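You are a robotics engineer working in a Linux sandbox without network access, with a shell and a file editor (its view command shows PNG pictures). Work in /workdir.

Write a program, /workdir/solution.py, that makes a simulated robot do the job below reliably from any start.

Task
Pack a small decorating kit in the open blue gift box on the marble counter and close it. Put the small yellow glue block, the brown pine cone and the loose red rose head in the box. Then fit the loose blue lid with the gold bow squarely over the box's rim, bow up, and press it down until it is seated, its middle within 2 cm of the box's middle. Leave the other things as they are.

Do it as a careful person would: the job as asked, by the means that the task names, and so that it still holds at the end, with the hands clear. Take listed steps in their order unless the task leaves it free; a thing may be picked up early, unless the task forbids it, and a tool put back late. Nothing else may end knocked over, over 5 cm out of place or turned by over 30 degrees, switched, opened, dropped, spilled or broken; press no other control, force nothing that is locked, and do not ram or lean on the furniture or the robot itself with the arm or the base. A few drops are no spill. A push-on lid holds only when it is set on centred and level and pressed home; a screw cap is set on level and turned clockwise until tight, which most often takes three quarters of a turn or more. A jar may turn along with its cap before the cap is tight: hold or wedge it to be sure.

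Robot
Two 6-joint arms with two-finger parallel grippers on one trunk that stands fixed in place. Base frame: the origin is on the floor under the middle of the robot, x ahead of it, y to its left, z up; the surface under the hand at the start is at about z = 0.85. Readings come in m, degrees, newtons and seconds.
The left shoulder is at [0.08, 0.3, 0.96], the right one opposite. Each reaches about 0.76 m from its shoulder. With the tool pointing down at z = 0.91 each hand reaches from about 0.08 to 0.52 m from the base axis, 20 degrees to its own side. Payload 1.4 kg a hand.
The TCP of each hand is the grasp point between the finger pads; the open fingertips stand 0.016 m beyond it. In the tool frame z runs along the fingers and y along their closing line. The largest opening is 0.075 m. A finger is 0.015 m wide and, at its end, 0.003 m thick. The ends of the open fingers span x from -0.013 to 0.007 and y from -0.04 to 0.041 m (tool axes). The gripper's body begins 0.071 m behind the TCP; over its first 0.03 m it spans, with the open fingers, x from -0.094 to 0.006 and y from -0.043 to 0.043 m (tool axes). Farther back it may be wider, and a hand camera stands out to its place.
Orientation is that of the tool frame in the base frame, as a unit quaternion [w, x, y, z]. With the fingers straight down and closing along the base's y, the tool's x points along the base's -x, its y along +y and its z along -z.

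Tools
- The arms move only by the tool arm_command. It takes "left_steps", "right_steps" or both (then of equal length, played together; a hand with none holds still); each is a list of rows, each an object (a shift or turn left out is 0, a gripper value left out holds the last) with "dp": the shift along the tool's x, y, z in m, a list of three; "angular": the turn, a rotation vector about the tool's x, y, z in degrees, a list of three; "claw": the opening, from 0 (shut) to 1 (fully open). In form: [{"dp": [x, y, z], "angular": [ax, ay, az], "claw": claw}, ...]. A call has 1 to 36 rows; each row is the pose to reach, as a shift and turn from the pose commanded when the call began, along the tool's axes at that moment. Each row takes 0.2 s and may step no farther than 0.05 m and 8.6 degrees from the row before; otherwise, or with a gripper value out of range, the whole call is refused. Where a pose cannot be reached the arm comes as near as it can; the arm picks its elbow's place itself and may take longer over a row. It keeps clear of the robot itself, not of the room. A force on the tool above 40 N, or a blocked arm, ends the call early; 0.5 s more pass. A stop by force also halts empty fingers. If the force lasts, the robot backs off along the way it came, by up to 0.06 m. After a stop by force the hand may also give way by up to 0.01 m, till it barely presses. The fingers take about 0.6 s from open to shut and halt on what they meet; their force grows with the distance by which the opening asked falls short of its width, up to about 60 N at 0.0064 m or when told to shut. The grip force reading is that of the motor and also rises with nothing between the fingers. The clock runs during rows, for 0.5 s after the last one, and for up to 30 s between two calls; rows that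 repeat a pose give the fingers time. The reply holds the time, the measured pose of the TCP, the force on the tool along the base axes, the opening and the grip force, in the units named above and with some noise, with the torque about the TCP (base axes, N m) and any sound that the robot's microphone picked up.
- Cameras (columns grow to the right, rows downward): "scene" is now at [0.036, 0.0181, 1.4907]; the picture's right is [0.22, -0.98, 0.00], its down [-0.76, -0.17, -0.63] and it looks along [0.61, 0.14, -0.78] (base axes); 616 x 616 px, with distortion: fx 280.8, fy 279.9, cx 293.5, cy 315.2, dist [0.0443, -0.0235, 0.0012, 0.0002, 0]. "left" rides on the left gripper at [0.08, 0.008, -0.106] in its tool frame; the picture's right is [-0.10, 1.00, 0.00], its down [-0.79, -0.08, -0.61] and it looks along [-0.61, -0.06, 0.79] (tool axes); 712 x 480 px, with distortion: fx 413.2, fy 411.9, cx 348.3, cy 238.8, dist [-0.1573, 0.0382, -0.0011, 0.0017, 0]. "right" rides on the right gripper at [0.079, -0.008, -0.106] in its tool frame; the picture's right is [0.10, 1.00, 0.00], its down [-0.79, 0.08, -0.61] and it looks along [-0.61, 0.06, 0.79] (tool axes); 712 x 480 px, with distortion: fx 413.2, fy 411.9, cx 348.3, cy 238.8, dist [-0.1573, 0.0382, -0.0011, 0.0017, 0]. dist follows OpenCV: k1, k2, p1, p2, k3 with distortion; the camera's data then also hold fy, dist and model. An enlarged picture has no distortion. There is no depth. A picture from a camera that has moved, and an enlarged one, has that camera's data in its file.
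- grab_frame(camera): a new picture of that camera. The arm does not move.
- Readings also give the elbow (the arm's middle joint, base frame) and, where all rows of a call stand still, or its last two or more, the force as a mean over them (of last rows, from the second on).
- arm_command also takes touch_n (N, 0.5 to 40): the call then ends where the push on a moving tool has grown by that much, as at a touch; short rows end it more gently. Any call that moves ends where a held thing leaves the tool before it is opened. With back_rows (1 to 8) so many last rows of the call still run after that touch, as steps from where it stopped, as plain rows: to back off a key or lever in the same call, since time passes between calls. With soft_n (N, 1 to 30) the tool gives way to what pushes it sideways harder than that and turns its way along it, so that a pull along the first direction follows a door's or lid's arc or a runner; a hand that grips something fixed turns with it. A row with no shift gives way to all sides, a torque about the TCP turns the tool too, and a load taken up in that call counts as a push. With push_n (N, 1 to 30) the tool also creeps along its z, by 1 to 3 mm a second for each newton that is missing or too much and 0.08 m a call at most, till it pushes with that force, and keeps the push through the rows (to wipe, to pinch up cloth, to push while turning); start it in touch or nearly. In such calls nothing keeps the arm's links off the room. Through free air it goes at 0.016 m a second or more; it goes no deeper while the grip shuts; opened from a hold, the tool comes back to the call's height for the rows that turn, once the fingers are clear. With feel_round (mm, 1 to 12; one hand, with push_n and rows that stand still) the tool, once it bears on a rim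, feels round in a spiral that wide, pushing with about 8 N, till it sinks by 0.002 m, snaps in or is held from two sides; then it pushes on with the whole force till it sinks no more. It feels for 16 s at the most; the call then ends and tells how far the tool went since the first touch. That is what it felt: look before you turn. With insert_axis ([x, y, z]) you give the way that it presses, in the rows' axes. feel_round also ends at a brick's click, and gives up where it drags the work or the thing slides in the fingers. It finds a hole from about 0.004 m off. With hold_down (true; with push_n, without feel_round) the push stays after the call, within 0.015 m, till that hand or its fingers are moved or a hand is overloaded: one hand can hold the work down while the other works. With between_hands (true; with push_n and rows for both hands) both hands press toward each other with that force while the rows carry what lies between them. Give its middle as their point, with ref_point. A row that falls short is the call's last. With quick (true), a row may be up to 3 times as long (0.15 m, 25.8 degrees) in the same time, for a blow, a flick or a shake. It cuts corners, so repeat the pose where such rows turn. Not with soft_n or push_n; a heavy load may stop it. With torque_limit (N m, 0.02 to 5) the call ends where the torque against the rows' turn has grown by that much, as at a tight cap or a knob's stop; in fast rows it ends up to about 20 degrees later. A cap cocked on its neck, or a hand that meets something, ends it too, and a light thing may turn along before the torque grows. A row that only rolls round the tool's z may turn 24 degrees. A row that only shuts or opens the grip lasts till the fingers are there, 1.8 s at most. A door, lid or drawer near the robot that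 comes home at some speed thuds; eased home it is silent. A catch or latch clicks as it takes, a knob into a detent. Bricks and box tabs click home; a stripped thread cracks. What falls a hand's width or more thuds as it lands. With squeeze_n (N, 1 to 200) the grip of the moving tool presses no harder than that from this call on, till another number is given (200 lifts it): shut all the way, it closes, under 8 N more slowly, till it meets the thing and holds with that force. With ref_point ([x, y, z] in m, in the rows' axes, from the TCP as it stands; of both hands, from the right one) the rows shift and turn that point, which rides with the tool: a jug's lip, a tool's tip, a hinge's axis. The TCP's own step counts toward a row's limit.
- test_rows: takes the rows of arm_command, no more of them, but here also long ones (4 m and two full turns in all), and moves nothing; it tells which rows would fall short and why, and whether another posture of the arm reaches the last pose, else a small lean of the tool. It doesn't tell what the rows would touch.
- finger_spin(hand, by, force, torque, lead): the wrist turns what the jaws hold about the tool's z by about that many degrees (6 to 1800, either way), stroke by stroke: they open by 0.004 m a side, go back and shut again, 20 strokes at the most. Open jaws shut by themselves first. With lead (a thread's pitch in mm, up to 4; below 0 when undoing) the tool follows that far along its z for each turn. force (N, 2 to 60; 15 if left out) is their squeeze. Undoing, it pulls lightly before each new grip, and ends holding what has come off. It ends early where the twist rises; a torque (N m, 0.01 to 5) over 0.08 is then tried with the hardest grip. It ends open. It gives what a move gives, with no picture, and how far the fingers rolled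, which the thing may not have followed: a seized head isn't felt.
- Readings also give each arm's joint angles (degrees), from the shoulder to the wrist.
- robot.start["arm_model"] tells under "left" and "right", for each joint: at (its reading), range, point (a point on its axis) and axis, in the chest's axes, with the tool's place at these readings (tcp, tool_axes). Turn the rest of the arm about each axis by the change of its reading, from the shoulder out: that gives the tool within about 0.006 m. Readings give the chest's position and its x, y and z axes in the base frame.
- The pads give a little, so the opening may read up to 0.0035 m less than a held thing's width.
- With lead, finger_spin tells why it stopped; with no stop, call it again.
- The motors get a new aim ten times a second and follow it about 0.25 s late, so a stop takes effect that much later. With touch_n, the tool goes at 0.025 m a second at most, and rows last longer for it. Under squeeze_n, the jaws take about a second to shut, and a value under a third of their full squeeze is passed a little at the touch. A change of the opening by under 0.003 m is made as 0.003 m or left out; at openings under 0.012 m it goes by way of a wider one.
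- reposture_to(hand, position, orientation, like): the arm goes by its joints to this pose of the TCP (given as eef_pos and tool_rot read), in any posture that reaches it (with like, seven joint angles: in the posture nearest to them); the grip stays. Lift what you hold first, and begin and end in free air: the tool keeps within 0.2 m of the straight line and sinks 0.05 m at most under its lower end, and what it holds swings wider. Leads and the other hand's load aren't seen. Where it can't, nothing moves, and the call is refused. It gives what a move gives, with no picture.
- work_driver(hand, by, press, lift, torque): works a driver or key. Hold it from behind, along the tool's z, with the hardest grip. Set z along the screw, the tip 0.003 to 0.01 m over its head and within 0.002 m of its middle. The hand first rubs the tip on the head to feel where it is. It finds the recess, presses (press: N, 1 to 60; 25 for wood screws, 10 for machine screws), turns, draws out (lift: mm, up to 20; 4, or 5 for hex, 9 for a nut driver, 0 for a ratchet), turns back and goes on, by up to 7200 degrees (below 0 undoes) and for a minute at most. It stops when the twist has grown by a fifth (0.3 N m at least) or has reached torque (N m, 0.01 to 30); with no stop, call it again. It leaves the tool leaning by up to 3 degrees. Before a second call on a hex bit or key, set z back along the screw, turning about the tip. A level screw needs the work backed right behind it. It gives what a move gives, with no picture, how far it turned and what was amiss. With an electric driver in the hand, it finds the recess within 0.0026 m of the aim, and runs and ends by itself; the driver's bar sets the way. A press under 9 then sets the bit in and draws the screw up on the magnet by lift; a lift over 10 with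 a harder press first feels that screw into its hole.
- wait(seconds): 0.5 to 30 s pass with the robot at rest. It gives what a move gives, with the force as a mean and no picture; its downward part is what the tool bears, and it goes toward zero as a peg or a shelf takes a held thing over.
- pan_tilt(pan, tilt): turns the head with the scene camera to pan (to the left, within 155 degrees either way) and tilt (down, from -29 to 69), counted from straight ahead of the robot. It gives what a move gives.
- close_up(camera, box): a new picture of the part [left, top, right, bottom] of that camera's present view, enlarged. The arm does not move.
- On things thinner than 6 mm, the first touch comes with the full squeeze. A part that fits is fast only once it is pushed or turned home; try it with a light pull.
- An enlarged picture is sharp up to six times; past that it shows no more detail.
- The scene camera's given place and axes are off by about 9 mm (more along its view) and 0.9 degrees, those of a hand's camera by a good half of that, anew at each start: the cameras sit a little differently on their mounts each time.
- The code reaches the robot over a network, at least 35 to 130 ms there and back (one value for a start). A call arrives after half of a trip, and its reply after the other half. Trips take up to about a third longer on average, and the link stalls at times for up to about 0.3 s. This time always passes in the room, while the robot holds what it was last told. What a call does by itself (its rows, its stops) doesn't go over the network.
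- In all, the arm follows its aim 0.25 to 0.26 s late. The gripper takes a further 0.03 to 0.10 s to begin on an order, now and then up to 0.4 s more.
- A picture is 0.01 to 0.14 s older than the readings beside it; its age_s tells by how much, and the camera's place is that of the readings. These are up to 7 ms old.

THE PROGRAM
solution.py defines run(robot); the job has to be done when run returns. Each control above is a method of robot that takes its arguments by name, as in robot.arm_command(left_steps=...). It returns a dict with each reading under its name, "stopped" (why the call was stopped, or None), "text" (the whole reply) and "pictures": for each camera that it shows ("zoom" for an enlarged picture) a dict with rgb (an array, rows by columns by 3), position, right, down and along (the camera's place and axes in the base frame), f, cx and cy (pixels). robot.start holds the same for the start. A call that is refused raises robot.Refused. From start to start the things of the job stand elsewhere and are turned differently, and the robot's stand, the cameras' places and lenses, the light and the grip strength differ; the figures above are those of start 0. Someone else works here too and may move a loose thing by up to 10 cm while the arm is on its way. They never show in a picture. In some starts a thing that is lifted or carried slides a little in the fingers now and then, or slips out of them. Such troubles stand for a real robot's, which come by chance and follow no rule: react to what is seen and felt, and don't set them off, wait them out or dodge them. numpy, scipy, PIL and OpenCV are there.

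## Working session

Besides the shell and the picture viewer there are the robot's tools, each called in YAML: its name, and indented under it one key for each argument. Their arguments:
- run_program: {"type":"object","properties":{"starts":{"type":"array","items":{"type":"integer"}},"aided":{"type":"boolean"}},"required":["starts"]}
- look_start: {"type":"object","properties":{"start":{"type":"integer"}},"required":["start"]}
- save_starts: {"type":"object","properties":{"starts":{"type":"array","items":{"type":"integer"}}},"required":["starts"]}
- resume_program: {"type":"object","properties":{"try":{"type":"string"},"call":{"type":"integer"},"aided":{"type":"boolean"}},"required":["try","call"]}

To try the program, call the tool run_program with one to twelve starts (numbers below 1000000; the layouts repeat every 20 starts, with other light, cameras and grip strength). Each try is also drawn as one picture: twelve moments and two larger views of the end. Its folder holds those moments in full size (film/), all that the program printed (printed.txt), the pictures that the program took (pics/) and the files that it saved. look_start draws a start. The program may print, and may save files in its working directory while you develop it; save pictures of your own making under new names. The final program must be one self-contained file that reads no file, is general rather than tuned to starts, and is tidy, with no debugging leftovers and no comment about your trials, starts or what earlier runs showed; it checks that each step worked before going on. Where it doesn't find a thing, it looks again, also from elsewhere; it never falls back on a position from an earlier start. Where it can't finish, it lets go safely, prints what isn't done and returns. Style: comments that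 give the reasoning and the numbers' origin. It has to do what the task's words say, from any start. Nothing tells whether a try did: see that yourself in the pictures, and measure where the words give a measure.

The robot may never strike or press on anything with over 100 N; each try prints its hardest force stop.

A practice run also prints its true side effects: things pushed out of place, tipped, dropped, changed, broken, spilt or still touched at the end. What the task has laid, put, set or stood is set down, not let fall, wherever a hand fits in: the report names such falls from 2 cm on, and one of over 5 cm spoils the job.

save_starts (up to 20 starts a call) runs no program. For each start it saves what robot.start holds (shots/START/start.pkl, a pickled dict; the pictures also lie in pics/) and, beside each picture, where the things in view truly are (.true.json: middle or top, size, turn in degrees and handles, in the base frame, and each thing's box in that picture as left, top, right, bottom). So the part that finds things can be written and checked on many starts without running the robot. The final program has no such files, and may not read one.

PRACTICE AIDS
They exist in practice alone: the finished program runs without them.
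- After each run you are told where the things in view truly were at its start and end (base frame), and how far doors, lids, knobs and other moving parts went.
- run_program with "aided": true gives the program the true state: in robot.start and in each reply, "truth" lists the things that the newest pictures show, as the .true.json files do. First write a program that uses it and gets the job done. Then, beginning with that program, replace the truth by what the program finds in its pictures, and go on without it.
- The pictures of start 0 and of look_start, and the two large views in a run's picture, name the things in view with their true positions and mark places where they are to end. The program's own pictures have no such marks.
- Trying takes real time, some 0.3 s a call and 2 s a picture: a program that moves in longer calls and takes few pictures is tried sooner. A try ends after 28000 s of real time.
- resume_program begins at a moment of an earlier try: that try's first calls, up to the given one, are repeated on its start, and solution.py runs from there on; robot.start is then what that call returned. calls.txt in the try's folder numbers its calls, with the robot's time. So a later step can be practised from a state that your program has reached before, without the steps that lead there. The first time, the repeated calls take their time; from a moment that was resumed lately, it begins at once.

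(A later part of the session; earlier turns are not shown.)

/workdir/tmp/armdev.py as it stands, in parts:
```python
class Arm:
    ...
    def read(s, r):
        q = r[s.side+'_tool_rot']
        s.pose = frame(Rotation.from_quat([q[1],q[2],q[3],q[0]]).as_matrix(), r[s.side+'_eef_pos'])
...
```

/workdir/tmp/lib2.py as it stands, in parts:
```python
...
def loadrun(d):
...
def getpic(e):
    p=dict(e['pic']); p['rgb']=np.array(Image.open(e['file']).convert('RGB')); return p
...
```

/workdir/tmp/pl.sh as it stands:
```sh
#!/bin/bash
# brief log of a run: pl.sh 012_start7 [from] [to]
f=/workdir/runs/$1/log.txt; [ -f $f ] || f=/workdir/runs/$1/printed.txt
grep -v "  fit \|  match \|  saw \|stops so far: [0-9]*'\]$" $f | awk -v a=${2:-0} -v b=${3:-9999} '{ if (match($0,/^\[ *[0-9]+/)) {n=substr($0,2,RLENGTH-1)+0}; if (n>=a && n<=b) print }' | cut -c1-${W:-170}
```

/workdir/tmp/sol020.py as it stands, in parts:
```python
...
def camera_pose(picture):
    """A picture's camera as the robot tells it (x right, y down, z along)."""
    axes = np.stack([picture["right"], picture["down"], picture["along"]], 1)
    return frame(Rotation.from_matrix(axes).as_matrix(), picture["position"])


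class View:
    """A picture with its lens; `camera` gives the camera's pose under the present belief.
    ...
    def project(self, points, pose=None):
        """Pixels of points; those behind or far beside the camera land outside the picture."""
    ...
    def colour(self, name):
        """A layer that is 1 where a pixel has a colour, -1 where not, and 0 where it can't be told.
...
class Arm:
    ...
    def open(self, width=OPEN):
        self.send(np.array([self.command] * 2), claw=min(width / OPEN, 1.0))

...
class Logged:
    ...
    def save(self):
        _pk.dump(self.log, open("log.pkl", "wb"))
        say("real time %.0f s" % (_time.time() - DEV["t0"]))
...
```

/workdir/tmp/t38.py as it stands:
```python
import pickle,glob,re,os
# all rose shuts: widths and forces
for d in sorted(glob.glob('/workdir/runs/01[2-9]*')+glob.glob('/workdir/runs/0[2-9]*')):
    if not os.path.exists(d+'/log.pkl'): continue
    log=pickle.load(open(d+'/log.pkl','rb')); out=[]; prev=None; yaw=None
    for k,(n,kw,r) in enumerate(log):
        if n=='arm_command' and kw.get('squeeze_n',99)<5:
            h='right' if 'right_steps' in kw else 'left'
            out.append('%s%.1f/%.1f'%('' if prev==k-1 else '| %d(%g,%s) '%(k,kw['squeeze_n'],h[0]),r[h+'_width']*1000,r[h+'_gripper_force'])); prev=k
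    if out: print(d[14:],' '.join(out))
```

run_program:
  starts: [29,32,7,21,22,33,34,36]
  aided: true

```text
start 29: the program ran to its end; ended at 420 s after 185 calls; force stops 0; side effects: none; picture: runs/020_start29/film.png
truly, at the start (base frame, m): glue block middle [0.504, -0.216, 0.861], turned -85.0 degrees; gift box middle [0.554, -0.068, 0.898], turned -84.0 degrees; pine cone middle [0.589, -0.219, 0.878], turned -135.0 degrees; rose head middle [0.427, -0.156, 0.867], turned -157.0 degrees; box lid middle [0.474, 0.282, 0.876], turned 65.0 degrees; fern bunch middle [0.52, -0.582, 0.894], turned -90.0 degrees; fallen leaf middle [0.639, 0.057, 0.852], turned -90.0 degrees; fallen leaf middle [0.69, 0.035, 0.852], turned -40.0 degrees
truly, at the end (base frame, m): gift box middle [0.566, -0.073, 0.898], turned -84.0 degrees; box lid middle [0.567, -0.072, 0.947], turned -84.0 degrees; rose petal middle [0.366, -0.613, 0.851], turned 110.0 degrees; fern bunch middle [0.52, -0.582, 0.894], turned -90.0 degrees; dye pail middle [0.479, -0.737, 0.925], turned -90.0 degrees; rose petal middle [0.622, 0.453, 0.852], turned -100.0 degrees
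truly, parts that move: blue small tape dispenser roll turns from 0 (shut) to 360 (open) degrees: -0 at the start, -0 to -0 on the way, -0 at the end; blue tape dispenser roll turns from 0 (shut) to 360 (open) degrees: -0 at the start, -0 to -0 on the way, -0 at the end
Mishap: the lid is not seen where it was.
Mishap: the lid has come down on the rim.
The kit is packed and the box is closed.

start 32: the program ran to its end; ended at 353 s after 160 calls; force stops 0; side effects: rose head broken; picture: runs/020_start32/film.png
truly, at the start (base frame, m): glue block middle [0.583, -0.135, 0.861], turned -83.0 degrees; gift box middle [0.541, 0.027, 0.898], turned -57.0 degrees; pine cone middle [0.665, -0.242, 0.878], turned -101.0 degrees; rose head middle [0.599, -0.206, 0.867], turned 170.0 degrees; box lid middle [0.635, 0.279, 0.876], turned -54.0 degrees; fern bunch middle [0.62, -0.582, 0.894], turned -90.0 degrees; fallen leaf middle [0.739, 0.057, 0.852], turned -90.0 degrees
truly, at the end (base frame, m): gift box middle [0.55, 0.021, 0.898], turned -57.0 degrees; box lid middle [0.549, 0.021, 0.947], turned -57.0 degrees; rose petal middle [0.466, -0.613, 0.851], turned 110.0 degrees; fern bunch middle [0.62, -0.582, 0.894], turned -90.0 degrees; dye pail middle [0.579, -0.737, 0.925], turned -90.0 degrees; bouquet in orange paper middle [0.176, -0.862, 1.093], turned -90.0 degrees
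truly, parts that move: blue tape dispenser roll turns from 0 (shut) to 360 (open) degrees: -0 at the start, -0 to -0 on the way, -0 at the end; blue small tape dispenser roll turns from 0 (shut) to 360 (open) degrees: -0 at the start, -0 to -0 on the way, -0 at the end
Mishap: the right arm stopped in row 6 (right hand): the held thing left the tool.
The kit is packed and the box is closed.

start 7: the program ran to its end; ended at 423 s after 183 calls; force stops 0; side effects: none; picture: runs/020_start7/film.png
truly, at the start (base frame, m): glue block middle [0.426, -0.257, 0.861], turned 108.0 degrees; gift box middle [0.513, 0.001, 0.898], turned -15.0 degrees; pine cone middle [0.463, -0.16, 0.878], turned 138.0 degrees; rose head middle [0.559, -0.213, 0.867], turned -25.0 degrees; box lid middle [0.607, 0.201, 0.876], turned -98.0 degrees; fallen leaf middle [0.689, 0.057, 0.852], turned -90.0 degrees; fern bunch middle [0.57, -0.582, 0.894], turned -90.0 degrees; fallen leaf middle [0.74, 0.035, 0.852], turned -40.0 degrees
truly, at the end (base frame, m): gift box middle [0.523, -0.016, 0.898], turned -15.0 degrees; box lid middle [0.523, -0.016, 0.947], turned -15.0 degrees; rose petal middle [0.416, -0.613, 0.851], turned 110.0 degrees; fern bunch middle [0.57, -0.582, 0.894], turned -90.0 degrees; dye pail middle [0.529, -0.737, 0.925], turned -90.0 degrees; rose petal middle [0.672, 0.453, 0.852], turned -100.0 degrees
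truly, parts that move: blue tape dispenser roll turns from 0 (shut) to 360 (open) degrees: -0 at the start, -0 to -0 on the way, -0 at the end; blue small tape dispenser roll turns from 0 (shut) to 360 (open) degrees: -0 at the start, -0 to -0 on the way, -0 at the end
Mishap: the right arm stopped in row 11 (right hand): the held thing left the tool.
The kit is packed and the box is closed.

start 21: the program ran to its end; ended at 337 s after 155 calls; force stops 0; side effects: none; picture: runs/020_start21/film.png
truly, at the start (base frame, m): glue block middle [0.42, -0.129, 0.861], turned -20.0 degrees; gift box middle [0.467, -0.007, 0.898], turned -175.0 degrees; pine cone middle [0.63, -0.172, 0.878], turned -174.0 degrees; rose head middle [0.51, -0.176, 0.867], turned -89.0 degrees; box lid middle [0.491, 0.21, 0.876], turned 47.0 degrees; fern bunch middle [0.57, -0.582, 0.894], turned -90.0 degrees; fallen leaf middle [0.689, 0.057, 0.852], turned -90.0 degrees; fallen leaf middle [0.741, -0.059, 0.852], turned 60.0 degrees; fallen leaf middle [0.74, 0.035, 0.852], turned -40.0 degrees
truly, at the end (base frame, m): gift box middle [0.477, -0.012, 0.898], turned -173.0 degrees; box lid middle [0.478, -0.012, 0.947], turned -83.0 degrees; rose petal middle [0.416, -0.613, 0.851], turned 110.0 degrees; fern bunch middle [0.57, -0.582, 0.894], turned -90.0 degrees; dye pail middle [0.529, -0.737, 0.925], turned -90.0 degrees; rose petal middle [0.672, 0.453, 0.852], turned -100.0 degrees; bouquet in orange paper middle [0.126, -0.862, 1.093], turned -90.0 degrees
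truly, parts that move: blue tape dispenser roll turns from 0 (shut) to 360 (open) degrees: -0 at the start, -0 to -0 on the way, -0 at the end; blue small tape dispenser roll turns from 0 (shut) to 360 (open) degrees: -0 at the start, -0 to -0 on the way, -0 at the end
The kit is packed and the box is closed.

start 22: the program ran to its end; ended at 306 s after 121 calls; force stops 0; side effects: none; picture: runs/020_start22/film.png
truly, at the start (base frame, m): glue block middle [0.559, -0.182, 0.861], turned 152.0 degrees; gift box middle [0.485, 0.016, 0.898], turned -100.0 degrees; pine cone middle [0.623, -0.073, 0.878], turned -19.0 degrees; rose head middle [0.486, -0.205, 0.867], turned -35.0 degrees; box lid middle [0.594, 0.344, 0.876], turned 147.0 degrees; fern bunch middle [0.57, -0.532, 0.894], turned -90.0 degrees; fallen leaf middle [0.689, 0.107, 0.852], turned -90.0 degrees; fallen leaf middle [0.74, 0.085, 0.852], turned -40.0 degrees; dye pail middle [0.529, -0.687, 0.925], turned -90.0 degrees; fallen leaf middle [0.741, -0.009, 0.852], turned 60.0 degrees
truly, at the end (base frame, m): glue block middle [0.524, 0.023, 0.865], turned 169.0 degrees; gift box middle [0.489, 0.015, 0.898], turned -100.0 degrees; pine cone middle [0.462, 0.02, 0.882], turned 59.0 degrees; rose head middle [0.486, -0.205, 0.867], turned -35.0 degrees; box lid middle [0.594, 0.344, 0.876], turned 147.0 degrees; rose petal middle [0.416, -0.563, 0.851], turned 110.0 degrees; fern bunch middle [0.57, -0.532, 0.894], turned -90.0 degrees; dye pail middle [0.529, -0.687, 0.925], turned -90.0 degrees; bouquet in orange paper middle [0.126, -0.812, 1.093], turned -90.0 degrees; rose petal middle [0.672, 0.503, 0.852], turned -100.0 degrees
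truly, parts that move: blue tape dispenser roll turns from 0 (shut) to 360 (open) degrees: -0 at the start, -0 to -0 on the way, -0 at the end; blue small tape dispenser roll turns from 0 (shut) to 360 (open) degrees: -0 at the start, -0 to -0 on the way, -0 at the end
Mishap: the rose head is nowhere to be seen.
Mishap: the rose head is nowhere to be seen.
Not done: the rose head is not in the box.
Not done: the lid is not seated on the box.

start 33: the program ran to its end; ended at 332 s after 156 calls; force stops 0; side effects: none; picture: runs/020_start33/film.png
truly, at the start (base frame, m): glue block middle [0.457, -0.194, 0.861], turned 151.0 degrees; gift box middle [0.469, -0.033, 0.898], turned 51.0 degrees; pine cone middle [0.604, -0.141, 0.878], turned -140.0 degrees; rose head middle [0.626, -0.215, 0.867], turned -130.0 degrees; box lid middle [0.581, 0.172, 0.876], turned -28.0 degrees; fern bunch middle [0.57, -0.582, 0.894], turned -90.0 degrees; fallen leaf middle [0.689, 0.057, 0.852], turned -90.0 degrees; fallen leaf middle [0.741, -0.059, 0.852], turned 60.0 degrees; fallen leaf middle [0.74, 0.035, 0.852], turned -40.0 degrees
truly, at the end (base frame, m): gift box middle [0.474, -0.048, 0.898], turned 51.0 degrees; box lid middle [0.473, -0.048, 0.947], turned -39.0 degrees; rose petal middle [0.416, -0.613, 0.851], turned 110.0 degrees; fern bunch middle [0.57, -0.582, 0.894], turned -90.0 degrees; dye pail middle [0.529, -0.737, 0.925], turned -90.0 degrees; rose petal middle [0.672, 0.453, 0.852], turned -100.0 degrees
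truly, parts that move: blue tape dispenser roll turns from 0 (shut) to 360 (open) degrees: -0 at the start, -0 to -0 on the way, -0 at the end; blue small tape dispenser roll turns from 0 (shut) to 360 (open) degrees: -0 at the start, -0 to -0 on the way, -0 at the end
The kit is packed and the box is closed.

start 34: the program ran to its end; ended at 353 s after 158 calls; force stops 0; side effects: none; picture: runs/020_start34/film.png
truly, at the start (base frame, m): glue block middle [0.432, -0.177, 0.861], turned 156.0 degrees; gift box middle [0.558, -0.079, 0.898], turned 89.0 degrees; pine cone middle [0.546, -0.192, 0.878], turned 19.0 degrees; rose head middle [0.587, -0.261, 0.867], turned 99.0 degrees; box lid middle [0.477, 0.195, 0.876], turned 36.0 degrees; fern bunch middle [0.57, -0.632, 0.894], turned -90.0 degrees; fallen leaf middle [0.741, -0.109, 0.852], turned 60.0 degrees; fallen leaf middle [0.689, 0.007, 0.852], turned -90.0 degrees; fallen leaf middle [0.74, -0.015, 0.852], turned -40.0 degrees
truly, at the end (base frame, m): gift box middle [0.569, -0.073, 0.898], turned 88.0 degrees; box lid middle [0.569, -0.073, 0.947], turned -1.0 degrees; rose petal middle [0.416, -0.663, 0.851], turned 110.0 degrees; fern bunch middle [0.57, -0.632, 0.894], turned -90.0 degrees; dye pail middle [0.529, -0.787, 0.925], turned -90.0 degrees; rose petal middle [0.672, 0.403, 0.852], turned -100.0 degrees
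truly, parts that move: blue tape dispenser roll turns from 0 (shut) to 360 (open) degrees: -0 at the start, -0 to -0 on the way, -0 at the end; blue small tape dispenser roll turns from 0 (shut) to 360 (open) degrees: -0 at the start, -0 to -0 on the way, -0 at the end
The kit is packed and the box is closed.

start 36: the program ran to its end; ended at 472 s after 194 calls; force stops 0; side effects: none; picture: runs/020_start36/film.png
truly, at the start (base frame, m): glue block middle [0.554, -0.111, 0.861], turned -78.0 degrees; gift box middle [0.51, 0.019, 0.898], turned 179.0 degrees; pine cone middle [0.493, -0.182, 0.878], turned 147.0 degrees; rose head middle [0.61, -0.17, 0.867], turned -80.0 degrees; box lid middle [0.541, 0.351, 0.876], turned -179.0 degrees; fern bunch middle [0.57, -0.532, 0.894], turned -90.0 degrees; fallen leaf middle [0.689, 0.107, 0.852], turned -90.0 degrees; fallen leaf middle [0.74, 0.085, 0.852], turned -40.0 degrees; fallen leaf middle [0.741, -0.009, 0.852], turned 60.0 degrees
truly, at the end (base frame, m): gift box middle [0.518, 0.016, 0.898], turned -180.0 degrees; box lid middle [0.518, 0.015, 0.947], turned -180.0 degrees; rose petal middle [0.416, -0.563, 0.851], turned 110.0 degrees; fern bunch middle [0.57, -0.532, 0.894], turned -90.0 degrees; dye pail middle [0.529, -0.687, 0.925], turned -90.0 degrees; bouquet in orange paper middle [0.126, -0.812, 1.093], turned -90.0 degrees; rose petal middle [0.672, 0.503, 0.852], turned -100.0 degrees
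truly, parts that move: blue small tape dispenser roll turns from 0 (shut) to 360 (open) degrees: -0 at the start, -0 to -0 on the way, -0 at the end; blue tape dispenser roll turns from 0 (shut) to 360 (open) degrees: -0 at the start, -0 to -0 on the way, -0 at the end
Mishap: the right arm stopped in row 11 (right hand): the held thing left the tool.
Mishap: the right arm stopped in row 10 (right hand): the held thing left the tool.
The kit is packed and the box is closed.
```

```bash
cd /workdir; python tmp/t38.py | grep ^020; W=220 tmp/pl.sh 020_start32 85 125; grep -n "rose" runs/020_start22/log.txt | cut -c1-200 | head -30
```

```text
020_start21 | 92(2,r) 38.9/0.1 38.3/0.6 34.6/2.1
020_start29 | 97(2,r) 41.1/0.1 37.2/0.3 33.0/0.0 30.4/1.2
020_start32 | 94(2,r) 40.9/0.1 37.0/0.1 34.0/0.7 31.3/0.9
020_start33 | 94(2,r) 41.6/0.1 37.6/0.4 34.8/1.4
020_start34 | 102(2,r) 38.9/0.1 36.1/1.2
020_start36 | 134(2,r) 40.8/0.0 36.7/0.4 33.0/3.3
020_start7 | 120(2,r) 40.9/0.1 37.0/0.1 32.8/0.1 32.2/0.1 28.6/2.1
[ 86 sz] PICK rose head Rose right cost 1.5 6.2 width 73 tilt 39
[ 89 sz]     TRUE rose head ([0.599, -0.206, 0.867], 170.0, 0, [0.85, 0.885]) est-true [2.3 2.8 0. ]
[ 92 sz]     TRUE rose head ([0.599, -0.206, 0.867], 170.0, 0, [0.85, 0.885]) est-true [2.5 2.9 0. ]
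[ 93 sz]   err [ 0.9 -0.6 -0.3  1.4  1.3  0.7]
[ 93 sz]   err [ 0.9 -0.6 -0.3  1.4  1.3  0.7]
[ 97 sz] REPLY stopped in row 2 (right hand): the held thing left the tool; the commanded pose is now the measured one ['stopped in row 2 (right hand): the held thing left the tool; the commanded pose is now the measured
[ 97 sz]   width 31.3 0.9
[100 sz]     TRUE rose head ([0.598, -0.2, 0.992], 175.0, 2, [0.974, 1.01]) est-true [ 2.9 -3.6 -0.3]
[100 sz] DROP rose head cost 4.0 uv [ 22.3 -38.8] turn/tip/bank [  0.2   1.1 -12.6] fall 5 tilt 44
[103 sz]     TRUE gift box ([0.54, 0.026, 0.898], -57.0, 0, [0.85, 0.947]) est-true [6.  2.6 0.3]
[104 sz]   err [  1.6   1.6   5.1   5.7 -14.2  -2.2]
[105 sz]   err [-0.9 -0.3 -1.1 -7.6  2.9 -1. ] [-3.4, -2.2, 0.3] 31.3
[106 sz]   err [-2.4 -0.8 -3.6 -7.1  6.4 -3.4] [-7.1, -5.3, -1.2] 31.3
[107 sz]   err [ -2.6  -1.4  -7.3 -12.4  13.1   1.1] [0.1, 0.0, 2.5] 31.3
[108 sz]   err [-2.3 -1.8 -4.5 -8.2  7.8 -4.2] [-0.1, 0.3, 0.9] 31.3
[109 sz]     TRUE rose head ([0.581, 0.015, 0.88], -164.0, 14, [0.857, 0.903]) est-true [ 5.1 -1.5 -0.5]
[109 sz]     TRUE gift box ([0.54, 0.026, 0.898], -57.0, 0, [0.85, 0.947]) est-true [6.  2.6 0.3]
[114 sz]     TRUE rose head ([0.583, 0.023, 0.87], -165.0, 35, [0.842, 0.898]) est-true [  5.6 -12.2   1. ]
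[119 s]   search glue block [(0.05, [703.0, 55.0]), (0.05, [700.0, 53.0]), (0.02, [721.0, 50.0])]
[119 s]   search pine cone [(0.0, [496.0, -440.0]), (0.0, [496.0, -440.0]), (0.0, [496.0, -360.0])]
[119 s]   search rose head [(0.0, [496.0, -440.0]), (0.0, [496.0, -360.0]), (0.0, [496.0, -280.0])]
[121 sz] LID plans [(np.float64(1.3), 'left', array([41.9,  0.2,  5.8]), False), (np.float64(1618.1), 'right', array([63. , -0.1, 43. ]), False)]
[124 sz]     TRUE gift box ([0.54, 0.026, 0.898], -57.0, 0, [0.85, 0.947]) est-true [ 7.6 -1.6  0.3]
24:[ 12 sz]   search rose head [(0.23, [494.0, -217.0]), (0.07, [488.0, -213.0]), (0.0, [442.0, -440.0])]
218:[ 91 s]   search rose head [(0.23, [494.0, -214.0]), (0.07, [488.0, -210.0]), (0.0, [440.0, -440.0])]
219:[ 92 sz]   match rose head Rose 0.015 0.0 0.0 [0. 0.]
220:[ 92 sz]   match rose head Rose 0.06 0.0 0.0 [0. 0.]
226:[ 95 r]   search rose head [(0.0, [440.0, -440.0]), (0.0, [440.0, -360.0]), (0.0, [440.0, -280.0])]
227:[ 95 r]   match rose head Rose 0.015 0.0 0.0 [0. 0.]
228:[ 95 r]   match rose head Rose 0.06 0.0 0.0 [0. 0.]
252:[105 l]   search rose head [(0.07, [486.0, -224.0]), (0.06, [487.0, -222.0]), (0.05, [488.0, -216.0])]
253:[105 l]   match rose head Rose 0.015 0.0 0.0 [0. 0.]
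254:[105 l]   match rose head Rose 0.06 0.0 0.0 [0. 0.]
255:[105 l] MISHAP the rose head is nowhere to be seen
262:[110 s]   search rose head [(0.22, [492.0, -214.0]), (0.07, [487.0, -210.0]), (0.0, [438.0, -440.0])]
263:[111 sz]   match rose head Rose 0.015 0.0 0.0 [0. 0.]
264:[111 sz]   match rose head Rose 0.06 0.0 0.0 [0. 0.]
270:[114 r]   search rose head [(0.0, [438.0, -440.0]), (0.0, [438.0, -360.0]), (0.0, [438.0, -280.0])]
271:[114 r]   match rose head Rose 0.015 0.0 0.0 [0. 0.]
272:[114 r]   match rose head Rose 0.06 0.0 0.0 [0. 0.]
278:[119 l]   search rose head [(0.12, [487.0, -223.0]), (0.12, [487.0, -223.0]), (0.09, [488.0, -216.0])]
279:[119 l]   match rose head Rose 0.015 0.0 0.0 [0. 0.]
280:[119 l]   match rose head Rose 0.06 0.0 0.0 [0. 0.]
281:[119 l] MISHAP the rose head is nowhere to be seen
```

```bash
cd /workdir && cat runs/020_start32/printed.txt | head -20; ls runs/020_start32; ls runs/020_start22/pics | head -30; cat tmp/t22.py; cat tmp/show.py
```

```text
Mishap: the right arm stopped in row 6 (right hand): the held thing left the tool.
The kit is packed and the box is closed.
calls.txt
film
film.png
log.pkl
log.txt
pics
printed.txt
solution.py
000_left.json
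000_left.png
000_right.json
000_right.png
000_scene.json
000_scene.png
002_left.json
002_left.png
006_right.json
006_right.png
010_scene.json
010_scene.png
011_zoom.json
011_zoom.png
012_zoom.json
012_zoom.png
013_zoom.json
013_zoom.png
015_zoom.json
015_zoom.png
016_zoom.json
016_zoom.png
017_zoom.json
017_zoom.png
020_right.json
020_right.png
021_zoom.json
021_zoom.png
023_right.json
023_right.png
import pickle,sys
log=pickle.load(open(f'runs/{sys.argv[1]}/log.pkl','rb')); h=sys.argv[4] if len(sys.argv)>4 else 'right'
for k in range(int(sys.argv[2]),int(sys.argv[3])+1):
    n,kw,r=log[k]
    if n=='arm_command':
        rows=kw.get(h+'_steps') or []
        print(k,'t',r['t'],len(rows),'rows claw',rows and rows[0].get('claw'),{a:b for a,b in kw.items() if 'steps' not in a},r[h+'_eef_pos'],'w',r[h+'_width'],'g',r[h+'_gripper_force'],'F',r[h+'_force'],r.get('heard'),(r['stopped'] or '')[:60])
    else: print(k,n,kw.get('camera'))
exec(open('/workdir/tmp/lib2.py').read())
# show.py RUN:n,n ... (picture calls at or before n) with colour layers
ims=[]; H=int(os.environ.get('H',300))
for a in sys.argv[1:]:
    r,ns=a.split(':'); log,pics=loadrun('runs/'+r)
    idx=[k for k,l in enumerate(log) if l[0] in('grab_frame','close_up')]
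    marb={}
    for e in pics:
        if e['kind']=='grab_frame' and marb.get(e['cam']) is None: marb[e['cam']]=toldview(getpic(e)).marble
        if len(marb)==3 and all(m is not None for m in marb.values()): break
    for n in map(int,ns.split(',')):
        n=max(k for k in idx if k<=n); e=pics[idx.index(n)]; p=getpic(e); v=View(p,lambda:camera_pose(p),marb.get(e['cam']))
        im=cv2.resize(p['rgb'],None,fx=H/p['rgb'].shape[0],fy=H/p['rgb'].shape[0],interpolation=cv2.INTER_AREA); ly=cv2.resize(layers(v),im.shape[1::-1])
        cv2.putText(im,f'{r[-7:]}:{n}',(3,14),0,.5,(255,0,255),1)
        ims.append(np.r_[im,ly] if os.environ.get('L') else im)
sheet(ims,int(os.environ.get('C',3)))
```

```bash
cd /workdir && python tmp/t22.py 020_start32 93 114; echo; python tmp/t22.py 016_start32 114 130 | cut -c1-200; L=1 H=330 C=3 python tmp/show.py 020_start22:17,105,119
```

```text
93 t 233.4 10 rows claw None {} [0.5888, -0.2059, 0.8698] w 0.072 g 0.1 F [-5.9, -0.9, 0.0] None 
94 t 236.2 2 rows claw 0.5466666666666667 {'squeeze_n': 2.0} [0.5929, -0.2061, 0.8713] w 0.0409 g 0.1 F [-3.9, -0.8, -1.1] None 
95 t 237.2 2 rows claw 0.5053333333333334 {'squeeze_n': 2.0} [0.5929, -0.2062, 0.8713] w 0.037 g 0.1 F [-5.3, -0.8, -0.2] None 
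96 t 238.2 2 rows claw 0.4640000000000001 {'squeeze_n': 2.0} [0.5929, -0.2063, 0.8712] w 0.034 g 0.7 F [-4.8, -0.6, 0.3] None 
97 t 240.0 2 rows claw 0.42266666666666675 {'squeeze_n': 2.0} [0.5931, -0.2061, 0.8715] w 0.0313 g 0.9 F [0.2, 0.2, 0.5] None stopped in row 2 (right hand): the held thing left the tool;
98 t 244.2 15 rows claw None {} [0.595, -0.2062, 0.9966] w 0.0313 g 0.9 F [-6.5, -0.8, -3.2] None 
99 grab_frame right
100 close_up scene
101 t 253.1 14 rows claw None {} [0.5613, 0.0153, 1.0043] w 0.0313 g 0.6 F [-2.3, -2.5, -1.5] None 
102 grab_frame right
103 close_up scene
104 t 256.0 8 rows claw None {} [0.5633, 0.0109, 0.9556] w 0.0313 g 0.4 F [-7.5, -5.4, -1.5] None 
105 t 258.2 8 rows claw None {} [0.5679, 0.0155, 0.9234] w 0.0313 g 1.1 F [-3.4, -2.2, 0.3] None 
106 t 259.8 5 rows claw None {} [0.5729, 0.0138, 0.9092] w 0.0313 g 0.4 F [-7.1, -5.3, -1.2] None 
107 t 261.4 5 rows claw None {} [0.5772, 0.0107, 0.8994] w 0.0313 g 1.1 F [0.1, 0.0, 2.5] None 
108 t 263.0 5 rows claw None {} [0.5803, 0.0079, 0.8854] w 0.0313 g 1.3 F [-0.1, 0.3, 0.9] None 
109 close_up scene
110 t 264.3 2 rows claw 0.5506666666666667 {} [0.5803, 0.0078, 0.8854] w 0.0414 g 0.0 F [-2.4, -0.3, -0.7] None 
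111 t 268.5 18 rows claw None {} [0.5615, 0.0133, 1.0013] w 0.0414 g 0.0 F [-0.5, -0.9, -2.0] None 
112 t 269.7 2 rows claw 1.0 {} [0.5608, 0.0139, 1.0064] w 0.075 g 0.1 F [4.5, 3.4, 0.7] None 
113 grab_frame right
114 close_up scene

114 close_up scene
115 t 295.6 10 rows claw None {} [0.5902, -0.2062, 0.8689] w 0.0706 g 0.1 F [-5.6, -2.9, -0.1] None 
116 t 299.9 3 rows claw 0.0 {'squeeze_n': 2.0} [0.5916, -0.2065, 0.8692] w 0.0273 g 7.4 F [-4.6, -0.8, 0.3] None 
117 t 301.6 3 rows claw 0.0 {'squeeze_n': 2.0} [0.5917, -0.2066, 0.8693] w 0.0238 g 5.9 F [-4.6, -1.8, 0.5] None 
118 t 302.8 3 rows claw 0.0 {'squeeze_n': 2.0} [0.5918, -0.2066, 0.8693] w 0.0241 g 5.9 F [-4.0, -1.6, -0.2] None 
119 t 306.8 15 rows claw None {} [0.5938, -0.2055, 0.9934] w 0.0241 g 6.1 F [-6.0, -3.2, -2.5] None 
120 grab_frame right
121 close_up scene
122 t 314.8 13 rows claw None {} [0.5319, -0.0072, 1.0056] w 0.0241 g 6.2 F [0.5, -0.8, -0.6] None 
123 grab_frame right
124 close_up scene
125 t 317.6 8 rows claw None {} [0.5437, -0.0036, 0.9612] w 0.0241 g 5.7 F [-0.9, 0.1, 0.4] None 
126 t 319.8 8 rows claw None {} [0.5548, 0.0039, 0.9247] w 0.0241 g 5.8 F [-2.4, -1.4, 1.0] None 
127 t 321.4 5 rows claw None {} [0.5588, 0.0028, 0.9068] w 0.0241 g 5.5 F [-0.5, -0.6, 1.0] None 
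128 t 323.0 5 rows claw None {} [0.5626, 0.0014, 0.8917] w 0.0241 g 5.8 F [-0.8, -0.1, 2.4] None 
129 t 324.4 4 rows claw None {} [0.569, -0.0007, 0.8824] w 0.0241 g 6.0 F [-4.5, -2.6, -0.3] None 
130 close_up scene
```

View /workdir/tmp/m.png

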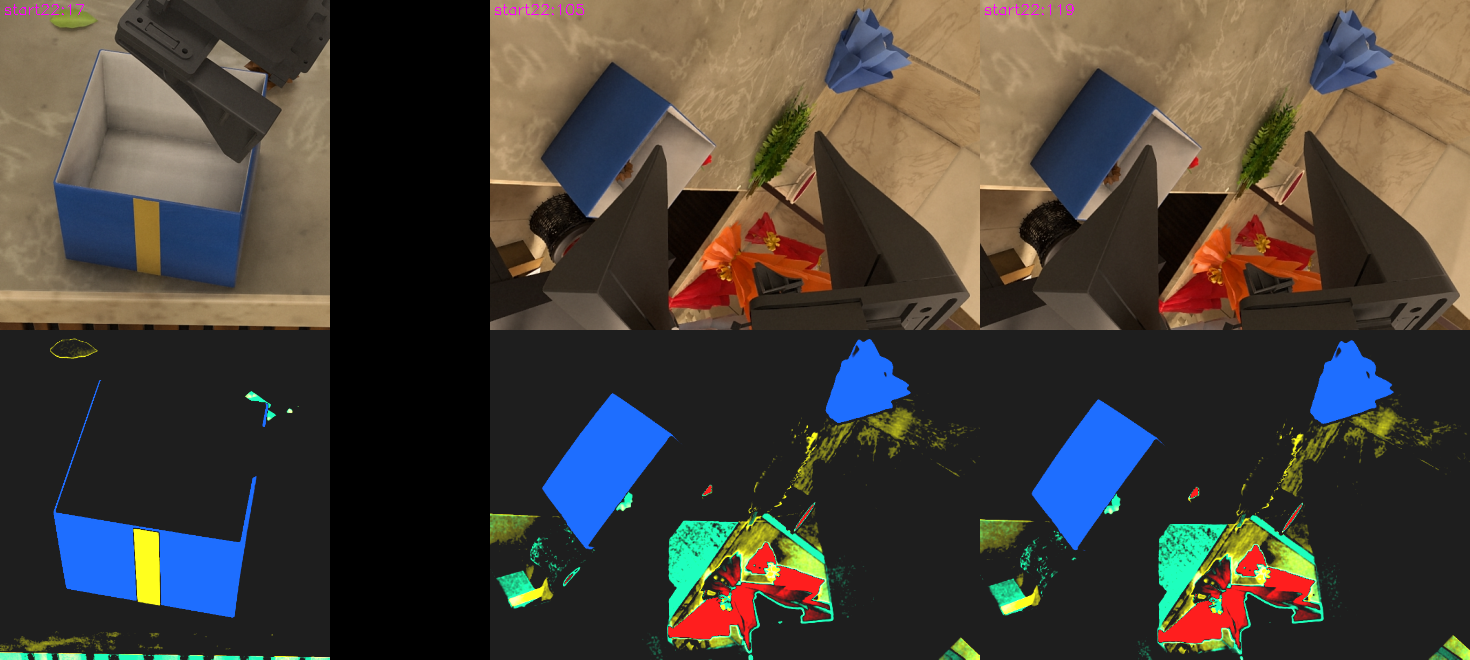

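```bash
cd /workdir && W=200 tmp/pl.sh 020_start32 25 86; python - <<'EOF'
import pickle
log=pickle.load(open('/workdir/runs/020_start32/log.pkl','rb')); last=None
for k,(n,kw,r) in enumerate(log):
    for t in r.get('truth') or []:
        if t['name']=='rose head':
            s={a:b for a,b in t.items() if a not in('box',)}
            if s!=last: print(k,s)
            last=s
EOF
```

```text
[ 27 sz]     TRUE glue block ([0.583, -0.135, 0.861], -83.0, 0, [0.85, 0.872]) est-true [5.8 2.2 0. ]
[ 28 sz]   err [ 0.6  0.3 -1.  -2.2  0.8 -0.9]
[ 28 sz]   err [ 0.6  0.3 -1.  -2.2  0.8 -0.9]
[ 30 sz]   width 39.8 9.0
[ 33 sz]     TRUE glue block ([0.584, -0.133, 0.983], -85.0, 0, [0.972, 0.995]) est-true [4.1 3.1 1.5]
[ 33 sz] DROP glue block cost 3.4 uv [23.8 14.9] turn/tip/bank [0.3 3.6 3.1] fall 1 tilt 40
[ 36 sz]     TRUE gift box ([0.541, 0.027, 0.898], -57.0, 0, [0.85, 0.947]) est-true [6.2 1.5 0.3]
[ 37 sz]   err [ 0.9 -0.1  3.4  3.6 -1.1  3. ]
[ 38 sz]   err [ 0.9 -0.7 -1.4 -2.1  3.3 -0.4] [0.0, 0.2, 2.1] 39.8
[ 39 sz]   err [ 0.6  0.3  0.3  2.   0.  -0.5] [0.9, 0.2, 2.6] 39.8
[ 40 sz]   err [ 1.5  0.4  1.4  6.1 -1.2 -0.6] [-1.7, -1.6, 1.2] 39.8
[ 41 sz]   err [ 0.6  0.3 -0.4  2.5 -2.7 -1.4] [-5.6, -4.7, -1.5] 39.8
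[ 42 sz]     TRUE glue block ([0.555, 0.051, 0.869], -55.0, 5, [0.855, 0.883]) est-true [ 2.8  2.1 -0.5]
[ 42 sz]     TRUE gift box ([0.541, 0.027, 0.898], -57.0, 0, [0.85, 0.947]) est-true [6.2 1.5 0.3]
[ 47 sz]     TRUE glue block ([0.554, 0.051, 0.865], -55.0, 0, [0.854, 0.876]) est-true [4.5 3.1 0. ]
[ 51 sz] PICK pine cone Cone right cost 2.0 11.3 width 75 tilt 42
[ 54 sz]     TRUE pine cone ([0.665, -0.242, 0.878], -101.0, 0, [0.85, 0.906]) est-true [13.1  0.4  0. ]
[ 57 sz]     TRUE pine cone ([0.665, -0.242, 0.878], -101.0, 0, [0.85, 0.906]) est-true [12.7  0.1  0. ]
[ 58 sz]   err [-0.4 -0.5 -2.2 -5.   3.8  1.2]
[ 58 sz]   err [-0.4 -0.5 -2.2 -5.   3.8  1.2]
[ 60 sz]   width 34.9 9.4
[ 63 sz]     TRUE pine cone ([0.64, -0.246, 0.999], -95.0, 7, [0.967, 1.031]) est-true [13.8  2.7  2.5]
[ 63 sz] DROP pine cone cost 6.3 uv [ -3.3 -32.2] turn/tip/bank [-14.4  -3.1  -4.1] fall 4 tilt 40
[ 66 sz]     TRUE gift box ([0.541, 0.027, 0.899], -57.0, 0, [0.85, 0.947]) est-true [ 5.1  1.6 -0.7]
[ 67 sz]   err [-0.4  1.1 -2.4 -2.3  7.6  3.9]
[ 68 sz] REPLY stopped in row 6 (right hand): the held thing left the tool; the commanded pose is now the measured one ['stopped in row 6 (right hand): the held thing left the tool; the commanded pose
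[ 68 sz] MISHAP the right arm stopped in row 6 (right hand): the held thing left the tool
[ 69 sz] LOST pine cone [538.3   4.9 940. ]
[ 77 s]   search pine cone [(0.0, [492.0, -440.0]), (0.0, [492.0, -440.0]), (0.0, [492.0, -360.0])]
[ 81 r] PEEK right 31 25
[ 81 r]   search pine cone [(0.0, [492.0, -440.0]), (0.0, [492.0, -440.0]), (0.0, [492.0, -360.0])]
[ 86 sz] PICK rose head Rose right cost 1.5 6.2 width 73 tilt 39
0 {'name': 'rose head', 'centre': [0.599, -0.206, 0.867], 'size': [0.039, 0.04, 0.035], 'yaw': 170.0, 'tilt': 0, 'foot_top_z': [0.85, 0.885]}
94 {'name': 'rose head', 'centre': [0.597, -0.203, 0.867], 'size': [0.039, 0.04, 0.035], 'yaw': 173.0, 'tilt': 0, 'foot_top_z': [0.85, 0.885]}
95 {'name': 'rose head', 'centre': [0.597, -0.202, 0.867], 'size': [0.039, 0.04, 0.035], 'yaw': 175.0, 'tilt': 0, 'foot_top_z': [0.85, 0.885]}
96 {'name': 'rose head', 'centre': [0.596, -0.202, 0.867], 'size': [0.039, 0.04, 0.035], 'yaw': 175.0, 'tilt': 0, 'foot_top_z': [0.85, 0.885]}
97 {'name': 'rose head', 'centre': [0.596, -0.202, 0.867], 'size': [0.039, 0.04, 0.035], 'yaw': 175.0, 'tilt': 2, 'foot_top_z': [0.849, 0.885]}
98 {'name': 'rose head', 'centre': [0.598, -0.2, 0.992], 'size': [0.039, 0.04, 0.035], 'yaw': 175.0, 'tilt': 2, 'foot_top_z': [0.974, 1.01]}
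101 {'name': 'rose head', 'centre': [0.564, 0.022, 1.0], 'size': [0.039, 0.04, 0.035], 'yaw': -165.0, 'tilt': 17, 'foot_top_z': [0.976, 1.025]}
104 {'name': 'rose head', 'centre': [0.564, 0.02, 0.951], 'size': [0.039, 0.04, 0.035], 'yaw': -164.0, 'tilt': 16, 'foot_top_z': [0.927, 0.975]}
105 {'name': 'rose head', 'centre': [0.569, 0.024, 0.918], 'size': [0.039, 0.04, 0.035], 'yaw': -164.0, 'tilt': 15, 'foot_top_z': [0.894, 0.942]}
106 {'name': 'rose head', 'centre': [0.574, 0.022, 0.904], 'size': [0.039, 0.04, 0.035], 'yaw': -164.0, 'tilt': 15, 'foot_top_z': [0.88, 0.928]}
107 {'name': 'rose head', 'centre': [0.578, 0.018, 0.894], 'size': [0.039, 0.04, 0.035], 'yaw': -164.0, 'tilt': 15, 'foot_top_z': [0.871, 0.918]}
108 {'name': 'rose head', 'centre': [0.581, 0.015, 0.88], 'size': [0.039, 0.04, 0.035], 'yaw': -164.0, 'tilt': 14, 'foot_top_z': [0.857, 0.903]}
110 {'name': 'rose head', 'centre': [0.583, 0.018, 0.872], 'size': [0.039, 0.04, 0.035], 'yaw': -164.0, 'tilt': 18, 'foot_top_z': [0.848, 0.895]}
111 {'name': 'rose head', 'centre': [0.583, 0.023, 0.87], 'size': [0.039, 0.04, 0.035], 'yaw': -165.0, 'tilt': 35, 'foot_top_z': [0.842, 0.898]}
147 {'name': 'rose head', 'centre': [0.589, 0.022, 0.87], 'size': [0.039, 0.04, 0.035], 'yaw': -165.0, 'tilt': 35, 'foot_top_z': [0.842, 0.898]}
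148 {'name': 'rose head', 'centre': [0.592, 0.021, 0.87], 'size': [0.039, 0.04, 0.035], 'yaw': -165.0, 'tilt': 35, 'foot_top_z': [0.842, 0.898]}
149 {'name': 'rose head', 'centre': [0.594, 0.02, 0.87], 'size': [0.039, 0.04, 0.035], 'yaw': -165.0, 'tilt': 35, 'foot_top_z': [0.842, 0.898]}
151 {'name': 'rose head', 'centre': [0.595, 0.02, 0.87], 'size': [0.039, 0.04, 0.035], 'yaw': -165.0, 'tilt': 35, 'foot_top_z': [0.842, 0.898]}
153 {'name': 'rose head', 'centre': [0.596, 0.02, 0.87], 'size': [0.039, 0.04, 0.035], 'yaw': -165.0, 'tilt': 35, 'foot_top_z': [0.842, 0.898]}
155 {'name': 'rose head', 'centre': [0.594, 0.019, 0.87], 'size': [0.039, 0.04, 0.035], 'yaw': -165.0, 'tilt': 35, 'foot_top_z': [0.842, 0.898]}
```

```bash
cd /workdir && python - <<'EOF'
exec(open('/workdir/tmp/lib2.py').read())
log,pics=loadrun('runs/020_start22')
e=[e for e in pics if e['cam']=='scene' and e['kind']=='grab_frame'][0]; p=getpic(e); v=View(p,lambda:camera_pose(p))
c=v.project(np.array([0.486,-0.205,0.867])); print(c,v.marble)
u,w=np.int32(c); R=30
a=p['rgb'][w-R:w+R,u-R:u+R]; l=v.colour('red')[w-R:w+R,u-R:u+R]
big=lambda x:cv2.resize(x,(480,480),interpolation=cv2.INTER_NEAREST)
Image.fromarray(np.concatenate([cv2.resize(p['rgb'],(480,480)),big(a),big(np.uint8(np.dstack([127+127*l]*3)))],1)).save('tmp/m.png')
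EOF
```

```text
[369.19 337.38] [148.51 131.69 101.15]
```

View /workdir/tmp/m.png

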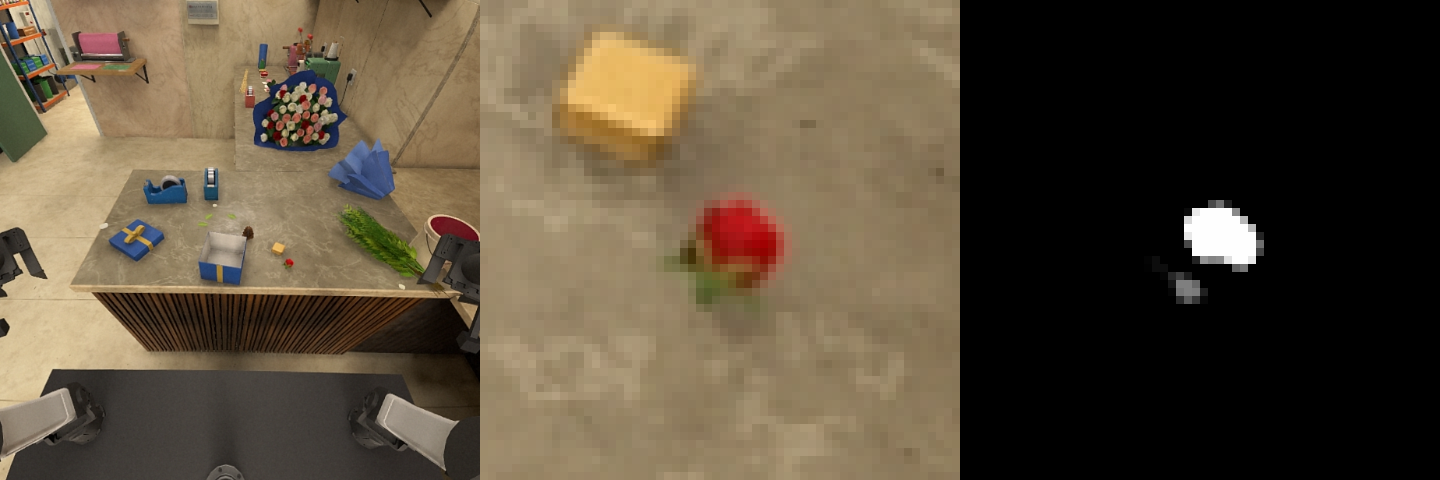

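```bash
cd /workdir && for r in 017_start32 018_start4 019_start7; do echo $r; cat runs/$r/solution.py | head; tail -2 runs/$r/calls.txt | cut -c1-150; cat runs/$r/printed.txt; done; printf 'def run(robot):\n    pass\n' > solution.py
```

```text
017_start32
def run(robot):
    print(sorted(k for k in robot.start if not k.startswith(("left","right"))), list(robot.start.get("pictures",{})))
    out=[]
    for w in (48,45,42,39,36,33,30,27,24):
        r=robot.arm_command(right_steps=[{"claw":w/75},{}],squeeze_n=2.0)
        out.append("%d:%.1f/%.1f"%(w,r["right_width"]*1000,r["right_gripper_force"]))
    print(*out)
123 306.7 s arm_command
124 307.7 s arm_command
['arm_model', 'chest axes', 'chest position', 'head pan, tilt', 'pictures', 'stopped', 't', 'text'] []
48:48.8/0.0 45:44.7/0.0 42:40.6/0.0 39:39.8/0.1 36:35.7/0.1 33:31.9/0.9 30:30.3/0.4 27:26.0/5.0 24:26.0/5.8
018_start4
def run(robot):
    print(sorted(k for k in robot.start if not k.startswith(("left","right"))), list(robot.start.get("pictures",{})))
    out=[]
    for w in (48,45,42,39,36,33,30,27,24):
        r=robot.arm_command(right_steps=[{"claw":w/75},{}],squeeze_n=2.0)
        out.append("%d:%.1f/%.1f"%(w,r["right_width"]*1000,r["right_gripper_force"]))
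    print(*out)
112 278.3 s arm_command
113 279.7 s arm_command
['arm_model', 'chest axes', 'chest position', 'head pan, tilt', 'pictures', 'stopped', 't', 'text'] []
48:47.0/0.0 45:42.9/0.1 42:42.0/0.0 39:38.0/0.1 36:36.0/0.0 33:31.0/0.1 30:30.2/0.0 27:27.3/1.0 24:23.5/1.7
019_start7
import numpy as np
from scipy.spatial.transform import Rotation
def run(robot):
    R=Rotation.from_quat(np.roll(robot.start["right_tool_rot"],-1)).as_matrix()
    def mv(dz,n=3,**k):
        return robot.arm_command(right_steps=[{"dp":(R.T@[0,0,dz*(i+1)/n]).tolist()} for i in range(n)],**k)
    for sq,dz in [(3,0),(5,0),(10,0),(3,-.004),(5,-.004),(10,-.004),(25,-.004),(3,0)]:
        if dz: mv(dz)
        for _ in range(2): r=robot.arm_command(right_steps=[{"claw":0.0},{},{}],squeeze_n=sq)
        out=["z%.1f"%(r["right_eef_pos"][2]*1000-850)]
136 400.7 s arm_command
137 402.2 s arm_command
3 0 z23.6 37.0/5.6 37.0/6.2 37.0/5.3 37.0/5.0 37.0/5.4 
5 0 z24.0 36.4/8.8 36.4/8.4 36.4/8.2 36.4/9.1 36.4/8.0 
10 0 z23.6 36.4/7.4 36.4/7.3 36.4/6.9 36.4/6.9 36.4/6.7 
3 -0.004 z19.2 38.9/2.4 38.9/3.6 38.9/2.2 38.9/2.8 38.9/2.3 
5 -0.004 z19.5 38.6/5.3 38.6/4.6 38.6/5.3 38.6/4.2 38.6/4.2 
10 -0.004 z18.7 38.4/12.8 38.4/12.9 38.4/12.7 38.4/12.6 38.4/12.6 
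25 -0.004 z20.1 37.2/21.3 36.4/20.8 36.4/20.9 36.4/20.9 36.4/20.6 
3 0 z21.9 37.0/6.3 37.0/6.1 37.0/7.1 37.0/6.6 37.0/6.5 
```

resume_program:
  try: "020_start32"
  call: 86

```text
start 32: the program ran to its end; ended at 207 s after 0 calls; force stops 0; side effects: none; picture: runs/021_start32/film.png
truly, at the start (base frame, m): glue block middle [0.583, -0.135, 0.861], turned -83.0 degrees; gift box middle [0.541, 0.027, 0.898], turned -57.0 degrees; pine cone middle [0.665, -0.242, 0.878], turned -101.0 degrees; rose head middle [0.599, -0.206, 0.867], turned 170.0 degrees; box lid middle [0.635, 0.279, 0.876], turned -54.0 degrees; fern bunch middle [0.62, -0.582, 0.894], turned -90.0 degrees; fallen leaf middle [0.739, 0.057, 0.852], turned -90.0 degrees
truly, at the end (base frame, m): glue block middle [0.553, 0.05, 0.865], turned -55.0 degrees; gift box middle [0.54, 0.026, 0.898], turned -57.0 degrees; pine cone middle [0.538, -0.018, 0.868], turned -70.0 degrees; rose head middle [0.599, -0.206, 0.867], turned 170.0 degrees; box lid middle [0.635, 0.279, 0.876], turned -54.0 degrees; rose petal middle [0.466, -0.613, 0.851], turned 110.0 degrees; fern bunch middle [0.62, -0.582, 0.894], turned -90.0 degrees; dye pail middle [0.579, -0.737, 0.925], turned -90.0 degrees; bouquet in orange paper middle [0.176, -0.862, 1.093], turned -90.0 degrees
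truly, parts that move: blue tape dispenser roll turns from 0 (shut) to 360 (open) degrees: -0 at the start, -0 to -0 on the way, -0 at the end; blue small tape dispenser roll turns from 0 (shut) to 360 (open) degrees: -0 at the start, -0 to -0 on the way, -0 at the end
```

resume_program:
  try: "020_start32"
  call: 98

```text
start 32: the program ran to its end; ended at 244 s after 0 calls; force stops 0; side effects: rose head broken; rose head is still touched; picture: runs/022_start32/film.png
truly, at the start (base frame, m): glue block middle [0.583, -0.135, 0.861], turned -83.0 degrees; gift box middle [0.541, 0.027, 0.898], turned -57.0 degrees; pine cone middle [0.665, -0.242, 0.878], turned -101.0 degrees; rose head middle [0.599, -0.206, 0.867], turned 170.0 degrees; box lid middle [0.635, 0.279, 0.876], turned -54.0 degrees; fern bunch middle [0.62, -0.582, 0.894], turned -90.0 degrees; fallen leaf middle [0.739, 0.057, 0.852], turned -90.0 degrees
truly, at the end (base frame, m): glue block middle [0.553, 0.05, 0.865], turned -55.0 degrees; gift box middle [0.54, 0.026, 0.898], turned -57.0 degrees; pine cone middle [0.538, -0.018, 0.868], turned -70.0 degrees; rose head middle [0.598, -0.2, 0.992], turned 175.0 degrees; box lid middle [0.635, 0.279, 0.876], turned -54.0 degrees; fallen leaf middle [0.791, -0.059, 0.852], turned 60.0 degrees; fallen leaf middle [0.739, 0.057, 0.852], turned -90.0 degrees; fallen leaf middle [0.79, 0.035, 0.852], turned -40.0 degrees; rose petal middle [0.863, 0.016, 0.851], turned -30.0 degrees; fern bunch middle [0.62, -0.582, 0.894], turned -90.0 degrees
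```

resume_program:
  try: "020_start32"
  call: 93

```text
start 32: the program ran to its end; ended at 233 s after 0 calls; force stops 0; side effects: none; picture: runs/023_start32/film.png
truly, at the start (base frame, m): glue block middle [0.583, -0.135, 0.861], turned -83.0 degrees; gift box middle [0.541, 0.027, 0.898], turned -57.0 degrees; pine cone middle [0.665, -0.242, 0.878], turned -101.0 degrees; rose head middle [0.599, -0.206, 0.867], turned 170.0 degrees; box lid middle [0.635, 0.279, 0.876], turned -54.0 degrees; fern bunch middle [0.62, -0.582, 0.894], turned -90.0 degrees; fallen leaf middle [0.739, 0.057, 0.852], turned -90.0 degrees
truly, at the end (base frame, m): glue block middle [0.553, 0.05, 0.865], turned -55.0 degrees; gift box middle [0.54, 0.026, 0.898], turned -57.0 degrees; pine cone middle [0.538, -0.018, 0.868], turned -70.0 degrees; rose head middle [0.599, -0.206, 0.867], turned 170.0 degrees; box lid middle [0.635, 0.279, 0.876], turned -54.0 degrees; fallen leaf middle [0.791, -0.059, 0.852], turned 60.0 degrees; fallen leaf middle [0.739, 0.057, 0.852], turned -90.0 degrees; fallen leaf middle [0.79, 0.035, 0.852], turned -40.0 degrees; fern bunch middle [0.62, -0.582, 0.894], turned -90.0 degrees
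```

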